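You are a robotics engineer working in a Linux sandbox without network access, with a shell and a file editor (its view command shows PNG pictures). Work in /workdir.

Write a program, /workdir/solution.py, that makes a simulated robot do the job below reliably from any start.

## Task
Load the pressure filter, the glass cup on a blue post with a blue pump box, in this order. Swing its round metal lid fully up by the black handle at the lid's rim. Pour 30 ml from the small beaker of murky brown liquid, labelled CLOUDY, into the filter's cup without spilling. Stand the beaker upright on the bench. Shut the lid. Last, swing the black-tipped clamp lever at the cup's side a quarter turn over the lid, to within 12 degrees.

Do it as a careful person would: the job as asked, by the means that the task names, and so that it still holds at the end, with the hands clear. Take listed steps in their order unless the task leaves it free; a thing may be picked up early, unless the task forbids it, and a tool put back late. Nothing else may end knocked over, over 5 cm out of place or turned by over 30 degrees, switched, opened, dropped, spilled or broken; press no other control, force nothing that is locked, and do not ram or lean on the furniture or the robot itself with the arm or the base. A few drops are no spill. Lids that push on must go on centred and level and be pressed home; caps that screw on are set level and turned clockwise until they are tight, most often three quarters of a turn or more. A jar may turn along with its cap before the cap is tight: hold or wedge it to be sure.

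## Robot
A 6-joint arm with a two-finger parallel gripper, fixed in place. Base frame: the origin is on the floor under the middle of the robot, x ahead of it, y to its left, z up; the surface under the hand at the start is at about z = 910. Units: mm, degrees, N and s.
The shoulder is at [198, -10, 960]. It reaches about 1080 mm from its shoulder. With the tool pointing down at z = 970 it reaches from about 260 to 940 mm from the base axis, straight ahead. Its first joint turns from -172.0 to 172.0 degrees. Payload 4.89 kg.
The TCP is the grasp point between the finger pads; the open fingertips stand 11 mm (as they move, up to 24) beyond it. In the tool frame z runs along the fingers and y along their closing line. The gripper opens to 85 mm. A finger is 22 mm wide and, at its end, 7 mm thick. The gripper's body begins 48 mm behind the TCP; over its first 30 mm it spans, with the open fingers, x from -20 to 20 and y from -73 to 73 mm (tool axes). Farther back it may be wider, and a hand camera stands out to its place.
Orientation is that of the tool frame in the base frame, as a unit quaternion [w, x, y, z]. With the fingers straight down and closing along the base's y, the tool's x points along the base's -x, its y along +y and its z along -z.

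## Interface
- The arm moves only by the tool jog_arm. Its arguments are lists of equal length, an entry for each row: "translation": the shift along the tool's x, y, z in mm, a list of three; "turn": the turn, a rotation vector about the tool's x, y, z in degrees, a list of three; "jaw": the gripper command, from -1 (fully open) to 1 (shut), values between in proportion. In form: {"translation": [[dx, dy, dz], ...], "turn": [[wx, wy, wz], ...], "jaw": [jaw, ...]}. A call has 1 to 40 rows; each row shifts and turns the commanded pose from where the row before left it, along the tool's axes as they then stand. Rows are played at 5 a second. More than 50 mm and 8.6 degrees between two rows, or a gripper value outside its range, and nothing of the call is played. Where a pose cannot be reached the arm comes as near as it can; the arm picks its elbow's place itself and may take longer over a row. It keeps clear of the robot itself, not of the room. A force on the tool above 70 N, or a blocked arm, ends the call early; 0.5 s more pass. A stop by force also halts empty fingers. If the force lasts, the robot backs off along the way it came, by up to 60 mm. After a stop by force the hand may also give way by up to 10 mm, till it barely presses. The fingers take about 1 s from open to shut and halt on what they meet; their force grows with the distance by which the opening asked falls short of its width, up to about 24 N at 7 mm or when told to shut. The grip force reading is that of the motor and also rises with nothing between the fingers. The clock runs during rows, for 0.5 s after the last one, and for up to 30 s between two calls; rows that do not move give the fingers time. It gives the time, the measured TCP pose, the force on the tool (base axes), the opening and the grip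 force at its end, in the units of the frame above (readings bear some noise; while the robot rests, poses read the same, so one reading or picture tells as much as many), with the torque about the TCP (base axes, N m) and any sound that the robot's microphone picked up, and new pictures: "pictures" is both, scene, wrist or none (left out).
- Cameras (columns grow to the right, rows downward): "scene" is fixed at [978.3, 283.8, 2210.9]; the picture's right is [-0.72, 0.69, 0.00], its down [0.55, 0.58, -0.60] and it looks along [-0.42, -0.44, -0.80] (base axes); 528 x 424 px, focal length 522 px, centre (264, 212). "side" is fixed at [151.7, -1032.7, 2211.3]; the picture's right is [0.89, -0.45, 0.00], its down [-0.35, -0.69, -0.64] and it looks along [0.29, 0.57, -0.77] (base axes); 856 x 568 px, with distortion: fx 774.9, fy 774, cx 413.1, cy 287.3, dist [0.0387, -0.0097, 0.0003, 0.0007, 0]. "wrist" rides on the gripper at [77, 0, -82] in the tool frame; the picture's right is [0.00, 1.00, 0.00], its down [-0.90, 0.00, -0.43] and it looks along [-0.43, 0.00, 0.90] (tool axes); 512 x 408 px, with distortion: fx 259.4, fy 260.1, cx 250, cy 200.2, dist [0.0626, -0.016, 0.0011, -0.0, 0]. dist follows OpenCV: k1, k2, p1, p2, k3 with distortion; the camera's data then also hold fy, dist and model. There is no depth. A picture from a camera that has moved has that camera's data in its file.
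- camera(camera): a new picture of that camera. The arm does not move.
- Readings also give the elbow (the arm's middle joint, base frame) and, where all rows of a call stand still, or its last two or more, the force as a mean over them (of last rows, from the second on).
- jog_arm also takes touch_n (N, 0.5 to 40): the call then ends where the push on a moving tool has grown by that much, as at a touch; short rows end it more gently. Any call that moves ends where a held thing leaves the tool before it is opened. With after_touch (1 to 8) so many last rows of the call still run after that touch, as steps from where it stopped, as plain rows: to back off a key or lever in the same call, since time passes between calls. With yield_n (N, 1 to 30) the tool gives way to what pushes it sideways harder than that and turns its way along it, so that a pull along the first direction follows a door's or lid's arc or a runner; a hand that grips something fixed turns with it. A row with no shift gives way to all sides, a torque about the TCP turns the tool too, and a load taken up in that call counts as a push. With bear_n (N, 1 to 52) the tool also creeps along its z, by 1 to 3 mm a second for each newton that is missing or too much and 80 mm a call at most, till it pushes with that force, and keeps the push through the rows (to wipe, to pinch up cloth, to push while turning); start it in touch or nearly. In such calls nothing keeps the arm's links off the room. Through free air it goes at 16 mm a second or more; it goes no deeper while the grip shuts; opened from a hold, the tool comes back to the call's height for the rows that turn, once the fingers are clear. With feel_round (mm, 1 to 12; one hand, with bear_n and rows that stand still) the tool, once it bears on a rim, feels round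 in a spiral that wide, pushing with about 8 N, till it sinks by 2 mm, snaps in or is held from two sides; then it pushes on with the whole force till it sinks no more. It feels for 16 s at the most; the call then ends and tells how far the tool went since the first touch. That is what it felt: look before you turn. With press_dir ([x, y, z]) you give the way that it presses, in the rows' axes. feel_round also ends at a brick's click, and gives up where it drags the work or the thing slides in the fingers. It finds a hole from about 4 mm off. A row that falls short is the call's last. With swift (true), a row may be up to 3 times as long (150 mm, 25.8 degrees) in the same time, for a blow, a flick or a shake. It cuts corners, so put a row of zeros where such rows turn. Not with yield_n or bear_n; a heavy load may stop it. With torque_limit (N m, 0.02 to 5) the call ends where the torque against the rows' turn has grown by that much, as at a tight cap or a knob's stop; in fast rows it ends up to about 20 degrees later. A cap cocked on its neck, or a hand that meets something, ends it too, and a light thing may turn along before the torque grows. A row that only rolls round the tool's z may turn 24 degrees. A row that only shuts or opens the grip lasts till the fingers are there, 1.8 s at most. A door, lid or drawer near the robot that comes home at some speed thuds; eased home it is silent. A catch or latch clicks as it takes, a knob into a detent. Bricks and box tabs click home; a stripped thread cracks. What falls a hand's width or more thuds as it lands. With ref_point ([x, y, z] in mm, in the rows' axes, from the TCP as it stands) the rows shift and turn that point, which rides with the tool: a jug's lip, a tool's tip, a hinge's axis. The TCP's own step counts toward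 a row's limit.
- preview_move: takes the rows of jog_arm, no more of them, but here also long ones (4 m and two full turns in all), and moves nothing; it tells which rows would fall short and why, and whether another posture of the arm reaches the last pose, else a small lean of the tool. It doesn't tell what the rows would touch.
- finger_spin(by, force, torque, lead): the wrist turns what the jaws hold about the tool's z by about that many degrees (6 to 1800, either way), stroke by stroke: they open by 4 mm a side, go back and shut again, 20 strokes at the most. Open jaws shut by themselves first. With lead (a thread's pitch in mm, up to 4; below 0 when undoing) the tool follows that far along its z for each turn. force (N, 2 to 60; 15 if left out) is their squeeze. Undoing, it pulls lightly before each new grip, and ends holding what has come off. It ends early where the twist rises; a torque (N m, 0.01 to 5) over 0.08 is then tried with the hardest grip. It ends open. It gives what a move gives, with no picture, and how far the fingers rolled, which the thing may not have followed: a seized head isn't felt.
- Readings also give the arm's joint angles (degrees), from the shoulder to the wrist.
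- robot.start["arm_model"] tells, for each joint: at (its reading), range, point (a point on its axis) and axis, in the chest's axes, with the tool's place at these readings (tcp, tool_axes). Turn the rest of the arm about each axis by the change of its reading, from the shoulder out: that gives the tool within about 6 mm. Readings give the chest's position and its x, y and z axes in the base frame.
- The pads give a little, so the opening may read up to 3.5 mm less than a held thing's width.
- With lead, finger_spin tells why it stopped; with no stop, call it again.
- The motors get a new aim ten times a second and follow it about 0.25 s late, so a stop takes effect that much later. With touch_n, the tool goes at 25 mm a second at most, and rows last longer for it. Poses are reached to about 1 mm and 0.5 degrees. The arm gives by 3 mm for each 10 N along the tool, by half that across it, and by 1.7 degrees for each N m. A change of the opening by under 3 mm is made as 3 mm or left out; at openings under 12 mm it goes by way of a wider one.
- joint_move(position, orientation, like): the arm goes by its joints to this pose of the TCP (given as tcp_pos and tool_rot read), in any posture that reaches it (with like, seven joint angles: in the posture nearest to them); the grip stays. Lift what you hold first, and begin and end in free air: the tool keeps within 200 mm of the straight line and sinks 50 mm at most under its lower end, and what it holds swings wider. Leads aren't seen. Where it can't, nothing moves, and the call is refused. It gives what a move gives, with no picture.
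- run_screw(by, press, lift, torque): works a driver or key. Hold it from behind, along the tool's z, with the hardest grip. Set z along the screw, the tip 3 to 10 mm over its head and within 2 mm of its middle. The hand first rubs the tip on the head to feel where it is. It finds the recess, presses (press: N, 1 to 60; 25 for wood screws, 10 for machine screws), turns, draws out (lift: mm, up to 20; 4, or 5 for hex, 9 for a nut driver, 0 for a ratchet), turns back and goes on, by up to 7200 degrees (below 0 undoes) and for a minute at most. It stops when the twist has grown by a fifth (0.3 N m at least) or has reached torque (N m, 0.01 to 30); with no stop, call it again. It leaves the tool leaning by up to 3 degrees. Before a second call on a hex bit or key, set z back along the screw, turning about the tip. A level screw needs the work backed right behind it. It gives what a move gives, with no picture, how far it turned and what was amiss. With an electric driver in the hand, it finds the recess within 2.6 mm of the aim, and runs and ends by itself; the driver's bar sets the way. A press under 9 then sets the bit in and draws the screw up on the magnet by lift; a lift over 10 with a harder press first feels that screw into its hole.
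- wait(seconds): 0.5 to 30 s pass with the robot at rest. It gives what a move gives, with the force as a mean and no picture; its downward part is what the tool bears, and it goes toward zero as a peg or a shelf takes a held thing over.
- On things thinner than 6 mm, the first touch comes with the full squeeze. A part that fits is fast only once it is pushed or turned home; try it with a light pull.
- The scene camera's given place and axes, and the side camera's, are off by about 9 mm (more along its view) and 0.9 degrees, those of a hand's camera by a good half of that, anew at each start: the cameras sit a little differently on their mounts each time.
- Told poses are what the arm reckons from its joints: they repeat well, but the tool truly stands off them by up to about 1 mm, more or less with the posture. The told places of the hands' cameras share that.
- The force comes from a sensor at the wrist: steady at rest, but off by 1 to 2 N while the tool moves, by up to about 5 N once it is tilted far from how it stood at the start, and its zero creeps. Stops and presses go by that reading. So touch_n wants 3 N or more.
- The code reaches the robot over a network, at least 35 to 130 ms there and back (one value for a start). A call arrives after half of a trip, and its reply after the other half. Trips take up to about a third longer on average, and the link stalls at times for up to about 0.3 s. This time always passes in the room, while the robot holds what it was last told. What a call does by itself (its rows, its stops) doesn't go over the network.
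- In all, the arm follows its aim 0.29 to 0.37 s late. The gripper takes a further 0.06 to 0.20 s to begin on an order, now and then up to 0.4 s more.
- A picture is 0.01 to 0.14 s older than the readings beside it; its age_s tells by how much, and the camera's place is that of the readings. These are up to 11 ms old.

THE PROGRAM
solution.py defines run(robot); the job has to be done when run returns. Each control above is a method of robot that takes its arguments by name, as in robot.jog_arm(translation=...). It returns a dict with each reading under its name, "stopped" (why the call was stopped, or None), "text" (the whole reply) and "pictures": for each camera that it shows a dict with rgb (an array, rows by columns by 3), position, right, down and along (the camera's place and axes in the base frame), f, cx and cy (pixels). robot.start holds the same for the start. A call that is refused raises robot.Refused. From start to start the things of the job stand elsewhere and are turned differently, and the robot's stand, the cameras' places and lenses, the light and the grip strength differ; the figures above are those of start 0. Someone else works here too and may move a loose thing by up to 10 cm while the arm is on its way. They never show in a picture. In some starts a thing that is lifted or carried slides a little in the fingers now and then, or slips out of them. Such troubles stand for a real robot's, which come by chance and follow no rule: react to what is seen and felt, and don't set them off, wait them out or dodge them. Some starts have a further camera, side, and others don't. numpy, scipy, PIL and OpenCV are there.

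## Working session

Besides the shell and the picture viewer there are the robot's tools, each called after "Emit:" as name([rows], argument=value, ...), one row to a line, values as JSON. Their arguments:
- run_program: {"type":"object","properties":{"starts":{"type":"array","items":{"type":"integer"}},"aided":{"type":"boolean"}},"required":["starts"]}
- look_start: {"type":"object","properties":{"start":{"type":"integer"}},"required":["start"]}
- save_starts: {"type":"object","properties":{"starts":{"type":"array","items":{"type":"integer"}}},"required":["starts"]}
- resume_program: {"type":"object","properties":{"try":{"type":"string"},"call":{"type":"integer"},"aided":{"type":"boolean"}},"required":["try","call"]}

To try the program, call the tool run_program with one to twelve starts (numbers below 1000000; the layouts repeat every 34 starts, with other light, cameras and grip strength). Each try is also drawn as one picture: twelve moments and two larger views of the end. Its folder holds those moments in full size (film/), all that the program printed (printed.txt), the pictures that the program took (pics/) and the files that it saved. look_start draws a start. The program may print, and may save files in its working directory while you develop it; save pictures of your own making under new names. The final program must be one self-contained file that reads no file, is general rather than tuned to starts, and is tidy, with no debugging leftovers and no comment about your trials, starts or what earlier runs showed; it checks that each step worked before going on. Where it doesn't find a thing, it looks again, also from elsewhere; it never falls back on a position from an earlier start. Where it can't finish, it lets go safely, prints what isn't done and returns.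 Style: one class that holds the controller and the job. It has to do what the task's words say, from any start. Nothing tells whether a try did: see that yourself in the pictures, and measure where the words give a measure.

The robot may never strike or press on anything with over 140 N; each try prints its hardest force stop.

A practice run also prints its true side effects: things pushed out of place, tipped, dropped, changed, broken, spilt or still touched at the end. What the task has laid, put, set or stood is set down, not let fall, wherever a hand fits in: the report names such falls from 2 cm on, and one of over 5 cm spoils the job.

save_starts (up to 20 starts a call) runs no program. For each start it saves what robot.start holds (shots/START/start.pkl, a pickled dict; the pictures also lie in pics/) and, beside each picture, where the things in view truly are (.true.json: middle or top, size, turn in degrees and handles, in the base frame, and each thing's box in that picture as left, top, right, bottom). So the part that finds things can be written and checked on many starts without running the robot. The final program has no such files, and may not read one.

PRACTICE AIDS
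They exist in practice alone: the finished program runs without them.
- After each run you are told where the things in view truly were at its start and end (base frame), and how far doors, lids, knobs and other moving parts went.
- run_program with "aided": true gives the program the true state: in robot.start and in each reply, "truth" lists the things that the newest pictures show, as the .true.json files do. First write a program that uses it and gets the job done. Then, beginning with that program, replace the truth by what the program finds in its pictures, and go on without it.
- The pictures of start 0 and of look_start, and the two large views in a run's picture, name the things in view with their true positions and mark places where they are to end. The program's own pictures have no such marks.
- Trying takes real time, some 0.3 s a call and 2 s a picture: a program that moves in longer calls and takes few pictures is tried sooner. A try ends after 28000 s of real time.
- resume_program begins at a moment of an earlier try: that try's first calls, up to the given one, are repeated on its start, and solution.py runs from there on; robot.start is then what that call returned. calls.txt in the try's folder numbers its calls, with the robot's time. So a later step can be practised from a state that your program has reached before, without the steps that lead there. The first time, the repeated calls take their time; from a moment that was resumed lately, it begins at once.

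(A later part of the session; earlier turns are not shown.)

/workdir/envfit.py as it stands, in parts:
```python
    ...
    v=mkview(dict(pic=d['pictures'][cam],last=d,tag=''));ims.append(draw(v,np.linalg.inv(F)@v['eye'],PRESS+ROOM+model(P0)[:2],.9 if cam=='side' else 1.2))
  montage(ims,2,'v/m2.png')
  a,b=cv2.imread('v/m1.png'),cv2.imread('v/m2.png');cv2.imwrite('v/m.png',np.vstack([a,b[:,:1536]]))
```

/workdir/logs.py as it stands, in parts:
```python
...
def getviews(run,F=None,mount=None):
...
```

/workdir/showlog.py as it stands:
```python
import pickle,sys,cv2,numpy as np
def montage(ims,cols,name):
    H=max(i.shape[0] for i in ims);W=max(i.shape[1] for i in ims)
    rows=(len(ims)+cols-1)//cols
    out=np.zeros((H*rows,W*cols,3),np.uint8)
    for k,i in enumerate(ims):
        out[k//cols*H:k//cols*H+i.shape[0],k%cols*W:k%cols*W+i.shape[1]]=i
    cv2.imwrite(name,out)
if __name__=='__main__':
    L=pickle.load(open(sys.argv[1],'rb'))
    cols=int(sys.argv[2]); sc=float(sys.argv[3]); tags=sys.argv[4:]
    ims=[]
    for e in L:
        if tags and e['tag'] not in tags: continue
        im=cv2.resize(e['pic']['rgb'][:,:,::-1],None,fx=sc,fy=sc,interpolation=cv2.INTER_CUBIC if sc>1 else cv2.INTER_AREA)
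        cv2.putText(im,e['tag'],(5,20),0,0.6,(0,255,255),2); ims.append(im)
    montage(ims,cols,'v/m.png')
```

```bash
cd /workdir && cat p_2class.py p_arm.py
```

```text
class Trouble(Exception):
    """A step could not be done."""


class FilterLoader:
    """The controller and the job."""

    def __init__(self, robot):
        self.robot = robot
        self.frame = pose((0, 0, BENCH_HEIGHT))
        self.mount = np.zeros(6)
        self.opening = 85.0
        self.fixed, self.apparatus = [], []
        self.lid = self.clamp = 0.0
        self.beaker = None
        self.held = None
        self.note(robot.start)
        self.tool_in_camera = np.linalg.inv(make_view(robot.start["pictures"]["wrist"])["eye"]) @ self.tool_in_base
        self.read_arm_model()

    # Readings and motion

    def note(self, reply):
        self.reply = reply
        w, x, y, z = reply["tool_rot"]
        self.tool_in_base = pose(reply["tcp_pos"], Rotation.from_quat([x, y, z, w]).as_rotvec(degrees=True))
        return reply

    @property
    def tool(self):
        return np.linalg.inv(self.frame) @ self.tool_in_base

    @property
    def force(self):
        return self.frame[:3, :3].T @ self.reply["contact_force"]

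    def rows(self, poses):
        """The arguments that lead the tool from where it is through the poses, a row to each."""
        steps = [np.linalg.inv(a) @ b for a, b in zip([self.tool] + poses, poses)]
        return dict(translation=[step[:3, 3].tolist() for step in steps],
                    turn=[turn_of(step).tolist() for step in steps],
                    jaw=[1 - 2 * self.opening / 85] * len(steps))

    def play(self, poses, **options):
        """Run through the poses; False if the arm was stopped or fell short."""
        for first in range(0, len(poses), 40):
            chunk = list(poses[first:first + 40])
            self.note(self.robot.jog_arm(**self.rows(chunk), **options))
            miss = np.linalg.inv(self.tool) @ chunk[-1]
            if (self.reply["stopped"] or np.linalg.norm(miss[:3, 3]) > 15
                    or np.linalg.norm(turn_of(miss)) > 5):
                return False
        return True

    def glide(self, corners, step=40.0, turn=6.5, **options):
        """Go straight from corner to corner, starting and stopping softly on each leg."""
        poses, start = [], self.tool
        for end in corners:
            swing, shift = turn_of(np.linalg.inv(start) @ end), end[:3, 3] - start[:3, 3]
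            count = int(max(np.linalg.norm(shift) / step, np.linalg.norm(swing) / turn)) + 3
            speeds = np.minimum(np.minimum(np.arange(count), np.arange(count)[::-1]) + 0.6, 2.1)
            poses += [pose(shift * part) @ start @ pose(turn=swing * part)
                      for part in np.cumsum(speeds) / speeds.sum()]
            start = end
        return self.play(poses, **options)

    def passable(self, corners):
        """Whether the robot's own preview lets the arm go straight from corner to corner."""
        return "would fall short" not in self.robot.preview_move(**self.rows(corners))["text"]

    def set_jaws(self, opening):
        """Drive the fingers to an opening and tell the one that they reach."""
        self.opening = opening
        self.play([self.tool] * 4)
        return self.reply["width"]

    # The arm's shape, and ways that keep it clear

#ARM
    # Seeing

    def picture(self):
        """A new view of the hand's camera."""
        view = make_view(self.robot.camera(camera="wrist")["pictures"]["wrist"])
        return dict(view, tool=view["eye"] @ self.tool_in_camera, opening=self.reply["width"])

    def eye(self, view, mount=None):
        """The camera's pose in the filter's frame; the hand's camera is set right by its mount."""
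        mount = self.mount if mount is None else mount
        told = np.linalg.inv(self.frame) @ view["eye"]
        return told @ pose(mount[:3], mount[3:]) if "tool" in view else told

    def behind_hand(self, view, points):
        """Which of the points the gripper hides in this view."""
        if "tool" not in view:
            return np.zeros(points.shape[:-1], bool)
        eye = self.eye(view)
        if "cover" not in view:
            balls = hand_balls(view["opening"])
            balls = balls[balls[:, 2] > -72]
            centres = apply(np.linalg.inv(self.frame) @ view["tool"], balls[:, :3])
            sizes = view["focal"][0] * balls[:, 3] / np.linalg.norm(centres - eye[:3, 3], axis=1)
            view["cover"] = np.zeros(view["rgb"].shape[:2], np.float32)
            for pixel, size in zip(project(view, eye, centres), sizes):
                cv2.circle(view["cover"], [int(k) for k in pixel], int(size + 9), 1.0, -1)
        return ~(sample(view["cover"], project(view, eye, points)) < 0.5)

    @staticmethod
    def viewpoint(target, heading, pitch, reach):
        """The tool's pose from which its camera has the target in the picture's free upper half."""
        return hand(target, heading, pitch) @ pose(-CAMERA - reach * np.array([-0.26, 0, 0.966]))

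    def look_at(self, target, choices):
        """A view from the first (heading, pitch, reach) that the arm can take, or None."""
        for choice in choices:
            goal = self.viewpoint(target, *choice)
            if self.clearance([goal], self.obstacles())[0] > 12 and self.travel(goal):
                return self.picture()
        return None

    def fit(self, views, edges, place, spread, reaches, calibrate=False):
        """Fit a model's edges to views.

        `edges(eye)` gives them in the model's frame and `place(values)` the model's pose, with the
        values expected to lie within `spread` of zero.  Returns that pose and the share of the
        edges in sight that it explains.  With `calibrate` the camera's mount is fitted as well.
        """
        count = len(spread)
        spread = np.r_[spread, MOUNT_SPREAD if calibrate else []]
        values = np.r_[np.zeros(count), self.mount if calibrate else []]

        def eyes(values):
            back = np.linalg.inv(place(values[:count]))
            return [back @ self.eye(view, values[count:] if calibrate else None) for view in views]

        def misses(values):
            return np.concatenate([
                ((project(view, eye, points) - pixels) * normals).sum(1)
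                for view, eye, (points, pixels, normals) in zip(views, eyes(values), matches)])

        for reach in reaches:
            matches, in_sight = [], 0
            for view, eye in zip(views, eyes(values)):
                points, outward, looks = edges(eye[:3, 3])
                seen, found, pixels, normals = snap_to_edges(view, eye, points, outward, looks, reach)
                free = ~self.behind_hand(view, apply(place(values[:count]), points))
                matches.append((points[found & free], pixels[found & free], normals[found & free]))
                in_sight += np.sum(seen & free)
            if sum(len(match[0]) for match in matches) < 8:
                return place(values[:count]), 0.0
            for _ in range(4):
                miss = misses(values)
                slopes = np.array([(misses(values + step) - miss) / 0.01
                                   for step in 0.01 * np.eye(len(values))]).T
                weights = 0.3 / (1 + (miss / max(0.25 * reach, 0.7)) ** 2)
                values = values - np.linalg.solve(
                    slopes.T @ (slopes * weights[:, None]) + np.diag(spread ** -2.0),
                    slopes.T @ (weights * miss) + values / spread ** 2)
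        if calibrate:
            self.mount = values[count:]
        return place(values[:count]), np.sum(np.abs(misses(values)) < 1.2) / in_sight

    def match_colours(self, views, solids, place, shifts):
        """For each shift of a model at a place, how well its coloured outlines show in the views."""
        scores = np.zeros(len(shifts))
        for view in views:
            eye = self.eye(view)
            points, outward, looks = outline(solids, apply(np.linalg.inv(place), eye[:3, 3]), 8)
            for look in set(looks) & set(view["maps"]):
                rim, out = points[looks == look], outward[looks == look]
                width = 3.5 if look == "dark" else 7.0
                inner, outer = (apply(place, rim + k * width * out) + shifts[:, None] for k in (-1, 1))
                contrast = (sample(view["maps"][look], project(view, eye, inner))
                            - sample(view["maps"][look], project(view, eye, outer)))
                scores += np.nan_to_num(contrast * ~self.behind_hand(view, outer)).mean(1)
        return scores / len(views)

    def patches(self, view, look, height, least_area):
        """The places, at a height, and areas of the patches of one colour that aren't the arm."""
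        eye, mask = self.eye(view), (view["maps"][look] > 0.5).astype(np.uint8)
        _, _, (centres,), radii = self.arm([self.tool])
        for pixel, reach, radius in zip(project(view, eye, centres),
                                        np.linalg.norm(centres - eye[:3, 3], axis=1), radii):
            if np.isfinite(pixel).all() and reach > 300:
                size = view["focal"][0] * (radius + 35) / reach
                cv2.circle(mask, [int(k) for k in pixel], int(size), 0, -1)
        _, _, stats, middles = cv2.connectedComponentsWithStats(mask)
        found = []
        for pixels, middle in zip(stats[1:, cv2.CC_STAT_AREA], middles[1:]):
            spot = ray_to_level(view, eye, middle, height) if pixels > 30 else None
            if spot is not None:
                area = pixels * (np.linalg.norm(spot - eye[:3, 3]) / view["focal"][0]) ** 2
                if area > least_area and 300 < np.linalg.norm(apply(self.frame, spot)[:2]) < 1250:
                    found.append((spot, area))
        return sorted(found, key=lambda patch: -patch[1])

    def match_model(self, views, solids, anchor, spot, headings, span):
        """The best pose and score of a model whose anchor point lies near a spot."""
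        steps = np.arange(-span, span + 1, 5.0)
        shifts = np.array([(x, y, 0) for x in steps for y in steps])
        best = (None, -1.0)
        for heading in headings:
            place = pose((*spot[:2], 0), (0, 0, heading)) @ pose((-anchor[0], -anchor[1], 0))
            scores = self.match_colours(views, solids, place, shifts)
            if scores.max() > best[1]:
                best = (pose(shifts[scores.argmax()]) @ place, scores.max())
        return best

    # Finding the apparatus

    def survey(self, bearing):
        """Look out from high up and close to the robot, in the base frame's direction `bearing`."""
        here = self.tool[:3, 3]
        bearings = np.linspace(np.degrees(np.arctan2(here[1], here[0])), bearing, 4)
        for radius in range(400, 580, 30):
            radii = np.linspace(np.hypot(*here[:2]), radius, 4)
            corners = [pose(turn=(0, 0, b)) @ hand((r, 0, 500), 0, 72) for b, r in zip(bearings, radii)]
            corners = corners[1:] if abs(bearings[-1] - bearings[0]) > 50 else corners[-1:]
            if self.passable(corners):
                if not self.glide(corners) and self.reply["stopped"]:
                    raise Trouble(f"the arm was stopped on the way to its lookout ({self.reply['stopped']})")
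                break
        return self.picture()

    def find_filter(self):
        """Set the frame on the filter and calibrate the hand's camera on it."""
        hints = [patch for picture in self.robot.start["pictures"].values()
                 for patch in self.patches(make_view(picture), "blue", 70, 5000)]
        hints.sort(key=lambda hint: -sum(np.linalg.norm(hint[0] - other[0]) < 120 for other in hints))
        bearings = [np.degrees(np.arctan2(spot[1], spot[0])) for spot, _ in hints[:1]]
        solids = filter_solids()
        for bearing in bearings + [0, 40, -40, 80, -80]:
            view = self.survey(bearing - 8)
            for spot, _ in self.patches(view, "blue", 80, 4000)[:3]:
                place, score = self.match_model([view], solids, (24, 110), spot, range(0, 360, 10), 40)
                if score < 0.5:
                    continue
                place, share = self.fit([view], lambda eye: outline(solids, eye),
                                        lambda v: place @ pose((v[0], v[1], 0), (0, 0, v[2])),
                                        [15, 15, 8], (8, 5, 3))
                if share > 0.4:
                    self.frame = self.frame @ place
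                    self.fixed = BENCH + ROOM + UNSEEN
                    self.views = [view]
                    return self.calibrate()
        raise Trouble("the pressure filter was not found")

    def find_press(self):
        """Measure the green press, the filter's tall neighbour; till then its side is kept free."""
        for y in (300, 420, 180):
            view = self.look_over(y)
            for spot, _ in [] if view is None else self.patches(view, "green", 20, 5000)[:2]:
                place, score = self.match_model([view], PRESS, (-30, 0), spot, [0], 100)
                if score < 0.2:
                    continue
                place, share = self.fit([view], lambda eye: outline(PRESS, eye),
                                        lambda v: place @ pose((v[0], v[1], 0)), [10, 10], (6, 3))
                if share > 0.35:
                    self.apparatus = moved(place, PRESS)
                    self.fixed = BENCH + ROOM + self.apparatus
                    return
        raise Trouble("the bench beside the filter could not be made out")

    def look_over(self, y):
        """A view down on a stretch of the bench from above its front edge, or None."""
        for x, height, pitch in ((-215, 380, 80), (-260, 360, 72), (-320, 340, 65)):
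            if self.travel(hand((x, y, height), 0, pitch)):
                return self.picture()
        return None

    def calibrate(self):
        """Fit the filter's frame and the camera's mount to close views from several sides."""
        solids = filter_solids()
        for heading, pitch, reach in ((0, 68, 250), (-40, 50, 230), (0, 35, 225), (45, 50, 220)):
            view = self.look_at((0, 0, 225), [(heading * k, pitch - d, reach) for k in (1, 0.6) for d in (0, 10, -10)])
            if view is not None:
                self.views.append(view)
                place, share = self.fit(self.views, lambda eye: outline(solids, eye),
                                        lambda v: pose(v[:3], (0, 0, v[3])), [10, 10, 3, 4],
                                        (12, 7, 4, 2.5), calibrate=True)
                self.frame = self.frame @ place
        if len(self.views) < 4 or share < 0.5:
            raise Trouble("the pressure filter could not be measured")
    def read_arm_model(self):
        """Keep the arm's lengths and its joints' limits."""
        model = self.robot.start["arm_model"]
        used = [i for i, axis in enumerate(model["axis"]) if np.any(axis)]
        foot, shoulder, elbow, wrist1, wrist2, _ = np.array(model["point"])[used]
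        side, along = np.array(model["axis"])[used[1]], np.array(model["tool_axes"])[2]
        self.foot = foot + self.robot.start["chest position"]
        self.limits = np.array(model["range"])[used]
        self.offsets = [(point - foot) @ side for point in (shoulder, elbow, wrist2)]
        self.lengths = [np.linalg.norm(np.cross(elbow - shoulder, side)), np.linalg.norm(wrist1 - elbow),
                        np.linalg.norm(np.cross(model["tcp"] - wrist2, along)), (model["tcp"] - wrist2) @ along]

    def arm(self, poses):
        """For each tool pose: whether it is in reach, the joint angles, and balls round the links."""
        poses = self.frame @ np.array(poses)
        upper, fore, link, tool = self.lengths
        up, along = np.array([0.0, 0, 1]), poses[:, :3, 2]
        wrist3 = poses[:, :3, 3] - tool * along
        x, y, _ = (wrist3 - self.foot).T
        swing = np.arctan2(y, x) - np.arcsin(np.minimum(self.offsets[2] / np.hypot(x, y), 1))
        out = np.c_[np.cos(swing), np.sin(swing), 0 * swing]
        side = np.cross(up, out)
        lead = unit(np.cross(along, side))
        wrist2 = wrist3 - link * lead
        forward, high = ((wrist2 - self.foot) * out).sum(1), wrist2[:, 2] - self.foot[2]
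        bend = np.arccos(((forward ** 2 + high ** 2 - upper ** 2 - fore ** 2) / (2 * upper * fore)).clip(-1, 1))
        lean = np.arctan2(forward, high) - np.arctan2(fore * np.sin(bend), upper + fore * np.cos(bend))
        joints = np.degrees(np.c_[
            swing, lean, bend, lean + bend + np.arctan2(lead[:, 2], (lead * out).sum(1)),
            np.arccos((side * along).sum(1)),
            np.arctan2((lead * poses[:, :3, 1]).sum(1), -(lead * poses[:, :3, 0]).sum(1))])
        spare = np.array([5, 5, 12, 5, 15, 5])
        fine = ((joints > self.limits[:, 0] + spare) & (joints < self.limits[:, 1] - spare)).all(1)
        fine &= (joints[:, 4] > 25) & (np.hypot(x, y) > 220)
        shoulder = self.foot + self.offsets[0] * side
        raised = shoulder + upper * (np.sin(lean)[:, None] * out + np.cos(lean)[:, None] * up)
        elbow = raised + (self.offsets[1] - self.offsets[0]) * side
        wrist1 = wrist2 + (self.offsets[1] - self.offsets[2]) * side
        spans = [(shoulder, raised, 8, 62), (elbow, wrist1, 10, 48), (wrist1 - 20 * side, wrist2, 5, 47),
                 (wrist2 - 20 * lead, wrist3, 5, 47), (wrist3 - 20 * along, wrist3 + 45 * along, 3, 46),
                 (wrist3 + 65 * along, wrist3 + 90 * along, 2, 43)]
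        centres = np.concatenate([np.linspace(a, b, count, axis=1) for a, b, count, _ in spans], 1)
        radii = np.concatenate([[radius] * count for _, _, count, radius in spans])
        return fine, joints, apply(np.linalg.inv(self.frame), centres), radii

    def obstacles(self, lid=True, beaker=True):
        """What the arm keeps clear of, if need be without the thing that it is to handle."""
        solids = self.fixed + CUP + STAND + moved(about(KNOB, (0, 0, -self.clamp)), CLAMP)
        if lid:
            solids += moved(about(HINGE, (0, self.lid, 0)), LID)
        if beaker and self.beaker is not None and self.held is None:
            solids += [drum(*self.beaker[:2], 0, BEAKER_HEIGHT, 28)]
        return solids

    def clearance(self, poses, solids, opening=None, held=None):
        """For each tool pose, the least gap of arm, hand and load; far below 0 if out of reach."""
        poses = np.array(poses)
        balls = hand_balls(self.opening if opening is None else opening)
        if held is not None:
            balls = np.r_[balls, np.c_[apply(held, BEAKER_BALLS[:, :3]), BEAKER_BALLS[:, 3]]]
        fine, _, centres, radii = self.arm(poses)
        centres = np.concatenate([centres, balls[:, :3] @ poses[:, :3, :3].transpose(0, 2, 1)
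                                  + poses[:, None, :3, 3]], 1)
        solids = solids + moved(np.linalg.inv(self.frame), MAST)
        gaps = (distance(centres, solids) - np.r_[radii + 3, balls[:, 3]]).min(1)
        return np.where(fine, gaps, -999.0)

    def route(self, start, goal, seed, held=None, opening=None):
        """The corners of a clear way from one pose to another, or None; a load stays upright."""
        solids, random = self.obstacles(), np.random.default_rng(seed)
        gaps = self.clearance([start, goal], solids, opening, held)

        def clear(a, b):
            poses = np.array([a] + between(a, b, 10 if margin < 20 else 20, 3))
            wanted = np.full(len(poses), float(margin))
            for end, gap in zip((start, goal), gaps):
                away = np.linalg.norm(poses[:, :3, 3] - end[:3, 3], axis=1)
                wanted = np.minimum(wanted, gap - max(0.2 * gap, 1) + 0.004 * margin * away)
            return (np.abs(np.diff(self.arm(poses)[1], axis=0)).max() < 25
                    and np.all(self.clearance(poses[::-4], solids, opening, held) >= wanted[::-4])
                    and np.all(self.clearance(poses, solids, opening, held) >= wanted))

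        for margin, rounds in ((28, 150), (14, 400), (7, 600)):
            if seed == 0 and clear(start, goal):
                return [goal]
            trees = [[start]], [[goal]]
            for attempt in range(rounds):
                tree, other = trees[attempt % 2], trees[1 - attempt % 2]
                branch = tree[random.integers(len(tree))]
                shift = random.normal((-0.5, 0, 0.6), 0.8) * random.choice([30, 60, 110])
                via = about(branch[-1][:3, 3], (0, 0, random.normal(0, 14))) @ branch[-1]
                via = pose(shift) @ via @ pose(turn=(0, random.normal(0, 8) if held is None else 0, 0))
                if not clear(branch[-1], via):
                    continue
                tree.append(branch + [via])
                near = sorted(other, key=lambda way: np.linalg.norm(way[-1][:3, 3] - via[:3, 3]))
                for way in near[:2] + other[:1]:
                    if clear(via, way[-1]):
                        corners = (tree[-1] + way[::-1])[::-1 if attempt % 2 else 1]
                        kept = [0]
                        while kept[-1] < len(corners) - 1:
                            last = len(corners) - 1 - (seed > 0 and len(kept) == 1)
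                            kept.append(next(k for k in range(last, kept[-1], -1)
                                             if k == kept[-1] + 1 or clear(corners[kept[-1]], corners[k])))
                        return [corners[k] for k in kept[1:]]
        return None

    def travel(self, goal):
        """Go to a pose by a clear way; False, with nothing moved, if there is none."""
        if self.clearance([goal], self.obstacles(), held=self.held)[0] < 2:
            return False
        for seed in range(4):
            corners = self.route(self.tool, goal, seed, self.held)
            if corners is None:
                break
            if self.passable(corners):
                if not self.glide(corners, *(() if self.held is None else (28.0, 6.0))):
                    raise Trouble(f"the arm did not get through on its way ({self.reply['stopped']})")
                return True
        return False
```

```bash
cd /workdir && cat p_3beaker.py
```

```text
    # The lid and the clamp

    def joint_angle(self, views, parts, pivot, axis, span, expected):
        """The angle within a span at which a part with a black handle fits the views best, or None."""
        def place(angle):
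            return about(pivot, np.multiply(axis, angle))

        angles = np.arange(span[0], span[1] + 1, 3.0)
        scores = [self.match_colours(views, parts, place(angle), np.zeros((1, 3)))[0] for angle in angles]
        fitted, share = max((self.fit(views, lambda eye: outline(parts, eye, 2.5),
                                      lambda v: place(rough + v[0]), [5.0], (5, 3))
                             for rough in (angles[np.argmax(scores)], expected)), key=lambda fit: fit[1])
        return turn_of(fitted) @ axis if share > 0.4 else None

    def measure_lid(self):
        """Look at the lid from one side and note how far it is open."""
        for headings in ((-45, -35, 40), (40, 30), (-20, 20)):
            view = self.look_at((25, 0, 280), [(heading, pitch, 250) for heading in headings for pitch in (45, 55)])
            angle = None if view is None else self.joint_angle([view], LID, HINGE, (0, 1, 0), (-3, 105), self.lid)
            if angle is not None:
                self.lid = float(np.clip(angle, 0, LID_SWING))
                return angle
        raise Trouble("the lid could not be made out")

    def measure_clamp(self):
        """Look down on the clamp and note how far it is turned."""
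        for heading in (0, 25, -25):
            view = self.look_at(KNOB, [(heading, pitch, 190) for pitch in (80, 70, 60)])
            angle = None if view is None else self.joint_angle([view], CLAMP, KNOB, (0, 0, -1), (-12, 102), self.clamp)
            if angle is not None:
                self.clamp = float(angle)
                return angle
        raise Trouble("the clamp could not be made out")

    def take_handle(self, grip, opening, thickness):
        """Slide the fingers over a handle and shut them; False, and back out, if it isn't between."""
        self.set_jaws(opening)
        if not self.travel(grip @ pose((0, 0, -45))):
            raise Trouble("there is no clear way to a handle")
        if self.glide([grip], step=15, touch_n=10) and abs(self.set_jaws(0) - thickness) < 4:
            return True
        self.leave_handle(opening)
        return False

    def leave_handle(self, opening):
        self.set_jaws(opening)
        self.glide([self.tool @ pose((0, 0, -45))], step=20)

    def swing_lid(self, goal):
        """Swing the lid by its handle to an angle; the round bar turns a little in the fingers."""
        def grip(angle, shut_pitch, open_pitch, roll):
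            pitch = np.interp(angle, [0, LID_SWING], [shut_pitch, open_pitch])
            return hand(apply(about(HINGE, (0, angle, 0)), BAR), 0, pitch, roll) @ pose((0, 0, -11))

        def room(style):
            path = [grip(angle, *style) for angle in np.linspace(0, LID_SWING, 11)]
            path += [end @ pose((0, 0, -45)) for end in (path[0], path[-1])]
            return min(self.clearance(path, self.obstacles(lid=False), 22).min(), 10)

        style = max(((shut, lifted, roll) for lifted in (65, 60, 55, 50, 45) for shut in (25, 35, 45)
                     for roll in (90, -90)), key=room)
        if room(style) < 2:
            raise Trouble("the lid's handle is out of reach")
        if not self.take_handle(grip(self.lid, *style), 22, 7.5):
            return
        slow = np.sign(goal - self.lid) * min(8.0, abs(goal - self.lid) / 2)
        angles = np.r_[np.linspace(self.lid, self.lid + slow / 2, 4)[1:],
                       np.linspace(self.lid + slow / 2, goal - slow, 24)[1:],
                       np.linspace(goal - slow, goal, 9)[1:]]
        self.play([grip(angle, *style) for angle in angles])
        self.lid = float(np.clip(goal, 0, LID_SWING))
        self.leave_handle(22)

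    def swing_clamp(self, goal):
        """Turn the clamp by its black tip to an angle."""
        def grip(angle, heading, pitch):
            return about(KNOB, (0, 0, -angle)) @ hand(KNOB, heading, pitch) @ pose((0, 0, -16))

        def room(style):
            path = [grip(angle, *style) for angle in np.linspace(0, 90, 7)]
            path += [end @ pose((0, 0, -45)) for end in (path[0], path[-1])]
            return min(self.clearance(path, self.fixed, 26).min(), 20)

        style = max(((heading, pitch) for pitch in (90, 80, 100, 70, 110) for heading in (0, 180)), key=room)
        if room(style) < 2:
            raise Trouble("the clamp is out of reach")
        if not self.take_handle(grip(self.clamp, *style), 26, 6.5):
            return
        self.play([grip(angle, *style) for angle in np.linspace(self.clamp, goal, 24)[1:]])
        self.clamp = goal
        self.leave_handle(26)

    # Finding and holding the beaker

    def beaker_scores(self, view, places):
        """For each pose of the beaker, how well its rings show in a view and how brown it is inside."""
        eye = self.eye(view)
        points, tangents = beaker_rings(24)
        turns, shifts = places[:, :3, :3].transpose(0, 2, 1), places[:, None, :3, 3]
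        shown = rings_in_sight(points, (np.linalg.inv(places) @ eye)[:, :3, 3])
        points = points @ turns + shifts
        shown &= ~self.behind_hand(view, points)
        pixels = project(view, eye, points)
        per_mm = project(view, eye, points + unit(np.cross(tangents @ turns, points - eye[:3, 3]))) - pixels
        scale = np.linalg.norm(per_mm, axis=-1)
        taps = across_band(1.1 * scale)
        grey = sample(view["grey"], pixels[:, :, None] + unit(per_mm)[:, :, None] * taps[..., None])
        rings = np.nan_to_num(band_contrast(grey) / np.minimum(14 * scale, 12)).clip(0, 1) * shown
        inside = np.concatenate([circle(14, z, 6)[0] for z in (6, 14, 22)]) @ turns + shifts
        brown = np.nan_to_num(sample(view["maps"]["brown"], project(view, eye, inside)))
        return rings.sum(1) / np.maximum(shown.sum(1), 24), brown.mean(1)

    def sightings(self, view, low, high):
        """The three likeliest (place, certainty, brownness) of a beaker on a part of the bench."""
        spots = np.mgrid[low[0]:high[0]:3.0, low[1]:high[1]:3.0, 0:1].reshape(3, -1).T
        spots = spots[~self.behind_hand(view, spots + (0, 0, 20))]
        spots = spots[distance(spots + (0, 0, 30), STAND + self.apparatus) > 15]
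        spots = spots[distance(spots + (0, 0, 160), ROOM) > 0]
        if len(spots) == 0:
            return []
        places = np.tile(np.eye(4), (len(spots), 1, 1))
        places[:, :3, 3] = spots
        rings, brown = np.concatenate([self.beaker_scores(view, part)
                                       for part in np.array_split(places, len(places) // 4000 + 1)], 1)
        scores, found = rings + 0.4 * brown, []
        while len(found) < 3 and scores.max() > 0.4:
            best = scores.argmax()
            place, share = self.fit([view], beaker_edges, lambda v: pose(spots[best] + v), [5, 5, 0.3], (5, 3))
            found.append((place[:3, 3] * (1, 1, 0), min(share, self.beaker_scores(view, place[None])[0][0]), brown[best]))
            scores[np.linalg.norm(spots - spots[best], axis=1) < 40] = 0
        return found

    def beaker_near(self, view, spot, span):
        """The place and brownness of a beaker that shows clearly near a spot, or (None, 0)."""
        for reach in (9, span):
            for place, certainty, brown in self.sightings(view, spot - reach, spot + reach):
                if certainty > 0.48:
                    return place, brown
        return None, 0.0

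    def look_at_beaker(self, spot):
        """A view of a spot on the bench from well above the beaker's height, or None."""
        return self.look_at(spot + (0, 0, 30), [(heading, pitch, reach) for reach in (260, 330, 420)
                                               for pitch in (78, 65) for heading in (0, 20, -20, 40, -40)])

    def find_beaker(self):
        """Search the bench for the beaker with the brown liquid, and make sure of it from close by."""
        for y in (300, 440, 180, 600, 0, -200):
            view = self.look_over(y)
            for spot, certainty, brown in [] if view is None else self.sightings(view, (-290, y - 450), (290, y + 450)):
                if brown < 0.25 and certainty < 0.5:
                    continue
                self.beaker = spot
                close = self.look_at_beaker(spot)
                self.beaker, tint = (None, 0.0) if close is None else self.beaker_near(close, spot, 120)
                if self.beaker is not None and max(brown, tint) > 0.25:
                    return
        raise Trouble("the beaker of brown liquid was not found")

    def beaker_stays(self, view):
        """Whether the beaker still stands where it stood; it is followed, or lost, if it was moved."""
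        before = self.beaker
        self.beaker = self.beaker_near(view, before, 120)[0]
        return self.beaker is not None and np.linalg.norm(self.beaker - before) < 4

    def stances(self, spot, holds):
        """The (tool pose, hold) pairs with room round the beaker as it stands at a spot, best first."""
        styles = [(heading, rank) for rank in range(len(holds)) for heading in range(-105, 106, 3)]
        poses = np.array([pose(spot, (0, 0, heading)) @ np.linalg.inv(holds[rank]) for heading, rank in styles])
        gaps = np.min([self.clearance(pose((0, 0, lift)) @ poses @ pose((0, 0, -back)),
                                      self.obstacles(beaker=False), GRIP_OPENING)
                       for lift, back in ((0, 0), (0, 25), (0, 50), (0, APPROACH), (LIFT, 0))], 0)
        merit = [min(gap, 14) - 3 * rank - 0.04 * abs(heading) for gap, (heading, rank) in zip(gaps, styles)]
        return [(poses[k], holds[styles[k][1]]) for k in np.argsort(merit)[::-1] if gaps[k] > 3]

    def take_beaker(self):
        """Grip the beaker from the side, with the camera level with it, and lift it."""
        holds = [pose((0, 0, 6)) @ np.linalg.inv(hand((0, 0, GRIP_HEIGHT), 0, pitch))
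                 for pitch in (45, 50, 55, 60, 65)]
        for _ in range(6):
            self.set_jaws(GRIP_OPENING)
            view = None if self.beaker is None else self.look_at_beaker(self.beaker)
            if view is not None:
                self.beaker_stays(view)
            if self.beaker is None:
                self.find_beaker()
            grip, hold = next((stance for stance in self.stances(self.beaker, holds)[:12:3]
                               if self.travel(stance[0] @ pose((0, 0, -APPROACH)))), (None, None))
            if grip is None:
                raise Trouble("there is no room to grip the beaker")
            planned = self.beaker
            if not self.beaker_stays(self.picture()):
                continue
            grip = pose(self.beaker - planned) @ grip
            if self.glide([grip @ pose((0, 0, -APPROACH)), grip], step=15, touch_n=10):
                seen = self.fit_hold(self.picture(), hold)
                if (seen is not None and np.linalg.norm(seen[:3, 3] - hold[:3, 3]) < 6
                        and abs(self.set_jaws(0) - BEAKER_WIDTH) < 4):
                    self.held = hold
                    self.glide([pose((0, 0, LIFT)) @ self.tool], step=12)
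                    return
            self.set_jaws(GRIP_OPENING)
            self.glide([self.tool @ pose((0, 0, -APPROACH))], step=20)
        raise Trouble("the beaker could not be gripped")

    def fit_hold(self, view, expected):
        """The pose, in the tool's frame, of the beaker between the fingers; None if it isn't there."""
        tool, middle = np.linalg.inv(self.frame) @ view["tool"], (0, 0, GRIP_HEIGHT)
        turned = np.array([tool @ expected @ about(middle, (0, pitch, 0)) for pitch in range(-24, 25, 2)])
        shifts = np.array([pose((x, 0, z)) for x in np.arange(-9, 10, 1.5) for z in np.arange(-15, 15.1, 0.75)])
        places = (turned[:, None] @ shifts).reshape(-1, 4, 4)
        (place, share), (other, other_share) = (
            self.fit([view], beaker_edges, lambda v: rough @ pose(v[:3]) @ about(middle, (v[3], v[4], 0)),
                     [3, 1.5, 3, 0.5, 3], (6, 4, 2.5))
            for rough in (tool @ expected, places[self.beaker_scores(view, places)[0].argmax()]))
        if other_share > share + 0.08:
            place, share = other, other_share
        return np.linalg.inv(tool) @ place if share > 0.45 else None

    def pour_pose(self, tilt, heading, held):
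        """The tool's pose that tips the beaker away from the hand, with its lip low in the cup's mouth."""
        sag = min(BEAKER_HEIGHT * np.cos(np.radians(tilt)), 36 / np.tan(np.radians(max(tilt, 1))))
        beaker = (pose((-8, 0, 0), (0, 0, heading)) @ pose((-12, 0, CUP_RIM + 13 + max(sag, 0)), (0, tilt, 0))
                  @ pose((-BEAKER_RIM, 0, -BEAKER_HEIGHT)))
        return beaker @ np.linalg.inv(held)
```

```bash
cd /workdir && cat p_dev.py build.py x4.py x5.py lv.py logs.py fake.py; ls runs runs/012_start27 runs/012_start27/pics | head -80
```

```text
import pickle as _pk, time as _tm
class Dev(FilterLoader):
    def __init__(self, robot):
        self.log = []; self.tag = ''; self.T = {}
        super().__init__(robot)
        self.keep_truth(robot.start)
    def keep_truth(self, r):
        for t in r.get('truth') or []: self.T[t['name']] = t
    def picture(self):
        t0 = _tm.time(); r = self.robot.camera(camera='wrist'); self.keep_truth(r); TIMES.append(_tm.time() - t0)
        import inspect
        names = [f.function for f in inspect.stack()[1:4]]
        self.log.append(dict(tag=f"{len(self.log)}_{self.tag or (names[1] if names[0] in ('look_at', 'look_over') else names[0])}", pic=r['pictures']['wrist'], last={k: v for k, v in self.reply.items() if k != 'pictures'},
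                             truth=r.get('truth'), frame=self.frame.copy(), mount=self.mount.copy(), beaker=self.beaker, held=self.held))
        view = make_view(r['pictures']['wrist'])
        return dict(view, tool=view['eye'] @ self.tool_in_camera, opening=self.reply['width'])
    def fit(self, views, *a, **k):
        p, s = super().fit(views, *a, **k)
        if VERB: print('  fit', len(views), p[:3, 3].round(1), turn_of(p).round(1), round(s, 2))
        return p, s
    def play(self, poses, **k):
        ok = super().play(poses, **k)
        if not ok and not ('touch_n' in k and self.reply['stopped'] and QUIET):
            print('  short', len(poses), k, 'want', poses[-1][:3, 3].round(1), 'got', self.tool[:3, 3].round(1), 'F', self.force.round(1), repr(self.reply['text'].split('time_s')[0][:300]), self.reply['stopped'])
        return ok
    def passable(self, c):
        ok = super().passable(c)
        if not ok and TIMES: print('  preview', self.robot.preview_move(**self.rows(c))['text'][:110])
        return ok
    def state(self, tag):
        print(tag, 't', self.reply['time_s'], self.tool[:3, 3].round(1), 'F', self.force.round(1), 'T', self.reply['torque'], 'w', self.reply['width'], self.reply['grasp_force'], self.reply['stopped'] or '', [l for l in self.reply['text'].split('\n') if 'sound' in l or 'reach' in l or 'hear' in l])
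    def save(self): _pk.dump(self.log, open('log.pkl', 'wb'))
VERB = QUIET = False; TIMES = []
def _dump(d, name='state.pkl'):
    _pk.dump({k: v for k, v in d.__dict__.items() if k not in ('robot', 'log', 'views', 'reply')}, open(name, 'wb'))
def resumed(robot, path):
    d = Dev.__new__(Dev); d.__dict__.update(_pk.load(open(path, 'rb'))); d.robot = robot; d.log = []; d.note(robot.start); return d
import sys,os
def build(extra=None):
    s=open('p_0head.py').read()+open('p_1model.py').read()+open('p_2class.py').read().replace('#ARM\n',open('p_arm.py').read()+'\n')
    for f in('p_3beaker.py','p_4job.py'):
        if os.path.exists(f): s+=open(f).read()
    if extra: s+=open('p_dev.py').read()+'\n'+open(extra).read()
    else: s+='\n\ndef run(robot):\n    FilterLoader(robot).run()\n'
    return s
if __name__=='__main__':
    open('solution.py','w').write(build(sys.argv[1] if len(sys.argv)>1 else None))
def run(robot):
    d=Dev(robot);t=_tm.time()
    try:
        d.find_filter();d.find_press();d.find_beaker()
        print('beaker',d.beaker.round(1),'mount',d.mount.round(1))
        d.swing_lid(100)
        print('lid',round(d.measure_lid(),1))
        d.take_beaker()
        print('took',d.beaker.round(1),np.degrees(np.arcsin(-d.tool[2,2])).round(),d.reply['width'])
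        d.travel(hand((-150,120,300),0,0)@pose(turn=(0,-90,0))@pose((0,0,-42))@np.linalg.inv(d.held))
        d.tag='B0';d.held=d.fit_hold(d.picture(),d.held)
        room=lambda h:d.clearance([d.pour_pose(t,h,d.held) for t in (0,20,40,60,70,80)],d.obstacles(),53,d.held).min()
        h=max(range(-120,31,5),key=room);print('heading',h,room(h).round(1));d.h=h
        d.travel(pose((0,0,10))@d.pour_pose(0,h,d.held))
        d.tag='A0';d.held=d.fit_hold(d.picture(),d.held)
        for a,b in ((0,20),(20,38)):
            d.play([d.pour_pose(t,h,d.held) for t in np.linspace(a,b,10)]+[d.pour_pose(b,h,d.held)]*3)
            d.tag=f'A{b}';d.picture()
        _dump(d)
        print('real',round(_tm.time()-t),'pics',round(sum(TIMES)),len(TIMES),[e['tag'] for e in d.log][5:])
    except Exception as e:
        import traceback;print('EXC',repr(e),[(f.name,f.lineno) for f in traceback.extract_tb(e.__traceback__)])
    finally: d.save()
def run(robot):
    d=Dev(robot)
    old=robot.jog_arm
    def jog(**k):
        print(robot.preview_move(**k)['text'][:700]); r=old(**k); print(r['text']); return r
    class R:
        start=robot.start; jog_arm=staticmethod(jog); camera=robot.camera
    d.robot=R
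    try: d.survey(-49)
    except Trouble: pass
from logs import *
def inhand(run,tags):
    L,V,th,F=getviews(run);out=[]
    for tag in tags:
        v=[V[k] for k in V if k.endswith(tag)][-1];H=L.fit_hold(v,v['e']['held'])
        out.append((run[4:]+' '+tag,L,v,np.linalg.inv(L.frame)@v['tool']@H,H))
    return out
def unwrap(L,v,B,r,phis,hs):
    P=np.stack(np.broadcast_arrays(r*np.cos(np.radians(phis)),r*np.sin(np.radians(phis)),hs[:,None]),-1)
    return sample(v['rgb'],project(v,L.eye(v),apply(B,P)))
if __name__=='__main__':
    S=inhand('006_start1',['over','back'])+inhand('007_start1',['back'])+inhand('009_start16',['B0','A0'])
    for r in('012_start27','012_start4','012_start33'): S+=inhand(r,['B0','A0'])
    ims=[];hs=np.arange(76,-3,-.1)
    for name,L,v,B,H in S:
        print(name,turn_of(B@np.linalg.inv(pose(turn=(0,0,np.degrees(np.arctan2(B[1,0],B[0,0])))))).round(2),(np.linalg.inv(B)@L.eye(v))[:3,3].round(1))
        im=np.nan_to_num(np.concatenate([unwrap(L,v,B,25.6,np.arange(120,240,1.4),hs),unwrap(L,v,B,25.6,np.arange(60,-60,-1.4),hs)],1))[:,:,::-1].astype(np.uint8).copy()
        for z in range(0,76,10): cv2.line(im,(80,760-z*10),(92,760-z*10),(0,0,255),1)
        cv2.putText(im,name[5:],(5,20),0,0.6,(0,255,255),2);ims.append(im)
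    montage(ims,11,'v/m.png')
from fake import *
from showlog import montage
from scipy.spatial.transform import Rotation
import cv2,os
def getviews(run,F=None,mount=None):
    Lg=pickle.load(open(f'runs/{run}/log.pkl','rb'));s=int(run.split('start')[1])
    L,th,Ft=loader(s%34)
    if os.path.exists(f'runs/{run}/state.pkl'): L.tool_in_camera=pickle.load(open(f'runs/{run}/state.pkl','rb')).get('tool_in_camera',L.tool_in_camera)
    L.frame=Lg[-1].get('frame',Ft) if F is None else F;L.mount=np.array(mount) if mount is not None else Lg[-1]['mount']
    V={}
    for e in Lg:
        L.note(e['last']);v=make_view(e['pic']);V[e['tag']]=dict(v,tool=v['eye']@L.tool_in_camera,opening=e['last']['width'],raw=e['pic']['rgb'],e=e)
    L.fixed=BENCH+ROOM+moved(pose((0,460,0)),PRESS)
    L.apparatus=moved(pose((0,460,0)),PRESS)
    return L,V,th,Ft
def overlay(L,v,pts,sc=1.,col=(0,0,255),im=None,eye=None):
    if im is None: im=cv2.resize(v['raw'][:,:,::-1],None,fx=sc,fy=sc,interpolation=cv2.INTER_CUBIC)
    for a in project(v,L.eye(v) if eye is None else eye,pts):
        if np.isfinite(a).all(): cv2.circle(im,tuple(((a+.5)*sc).clip(-99,9999).astype(int).tolist()),1,col,-1)
    return im
import pickle,numpy as np,time,sys
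from common import load,frame
import build
G={};exec(build.build(),G);globals().update({k:v for k,v in G.items() if not k.startswith('__')})
def loader(s):
    d,th=load(s);r=type('r',(),{'start':d})();L=FilterLoader(r);o,R=frame(th);F=np.eye(4);F[:3,:3]=R;F[:3,3]=o+[0,0,910]
    return L,th,F
runs:
003_start1
004_start16
004_start4
005_start1
006_start1
007_start1
008_start10
008_start13
008_start16
008_start18
008_start24
008_start27
008_start31
008_start4
009_start16
009_start27
010_start27
011_start27
012_start27
012_start33
012_start4

runs/012_start27:
calls.txt
film
film.png
log.pkl
pics
printed.txt
solution.py
state.pkl

runs/012_start27/pics:
000_scene.json
000_scene.png
000_side.json
000_side.png
000_wrist.json
000_wrist.png
006_wrist.json
006_wrist.png
010_wrist.json
010_wrist.png
014_wrist.json
014_wrist.png
018_wrist.json
018_wrist.png
022_wrist.json
022_wrist.png
026_wrist.json
026_wrist.png
029_wrist.json
029_wrist.png
033_wrist.json
033_wrist.png
047_wrist.json
047_wrist.png
052_wrist.json
052_wrist.png
055_wrist.json
055_wrist.png
058_wrist.json
058_wrist.png
064_wrist.json
064_wrist.png
067_wrist.json
067_wrist.png
070_wrist.json
070_wrist.png
072_wrist.json
072_wrist.png
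```

```bash
cd /workdir && cat > t11.py <<'E'
from logs import *
ims=[]
for run in ('009_start16','012_start27','012_start4','012_start33'):
    L,V,th,F=getviews(run)
    ks=list(V)
    print(run,ks[-6:])
    for k in ks[-5:-1]:
        im=V[k]['raw'][0:408,90:420,::-1].copy()
        cv2.putText(im,run[4:]+k,(5,20),0,0.6,(0,255,255),2);ims.append(cv2.resize(im,None,fx=1.2,fy=1.2,interpolation=cv2.INTER_CUBIC))
montage(ims[:8],4,'v/m.png');montage(ims[8:],4,'v/m2.png')
E
python3 t11.py
```

```text
009_start16 ['10_take_beaker', '11_take_beaker', '12_B0', '13_A0', '14_A20', '15_A38']
012_start27 ['10_take_beaker', '11_take_beaker', '12_B0', '13_A0', '14_A20', '15_A38']
012_start4 ['10_take_beaker', '11_take_beaker', '12_B0', '13_A0', '14_A20', '15_A38']
012_start33 ['10_take_beaker', '11_take_beaker', '12_B0', '13_A0', '14_A20', '15_A38']
```

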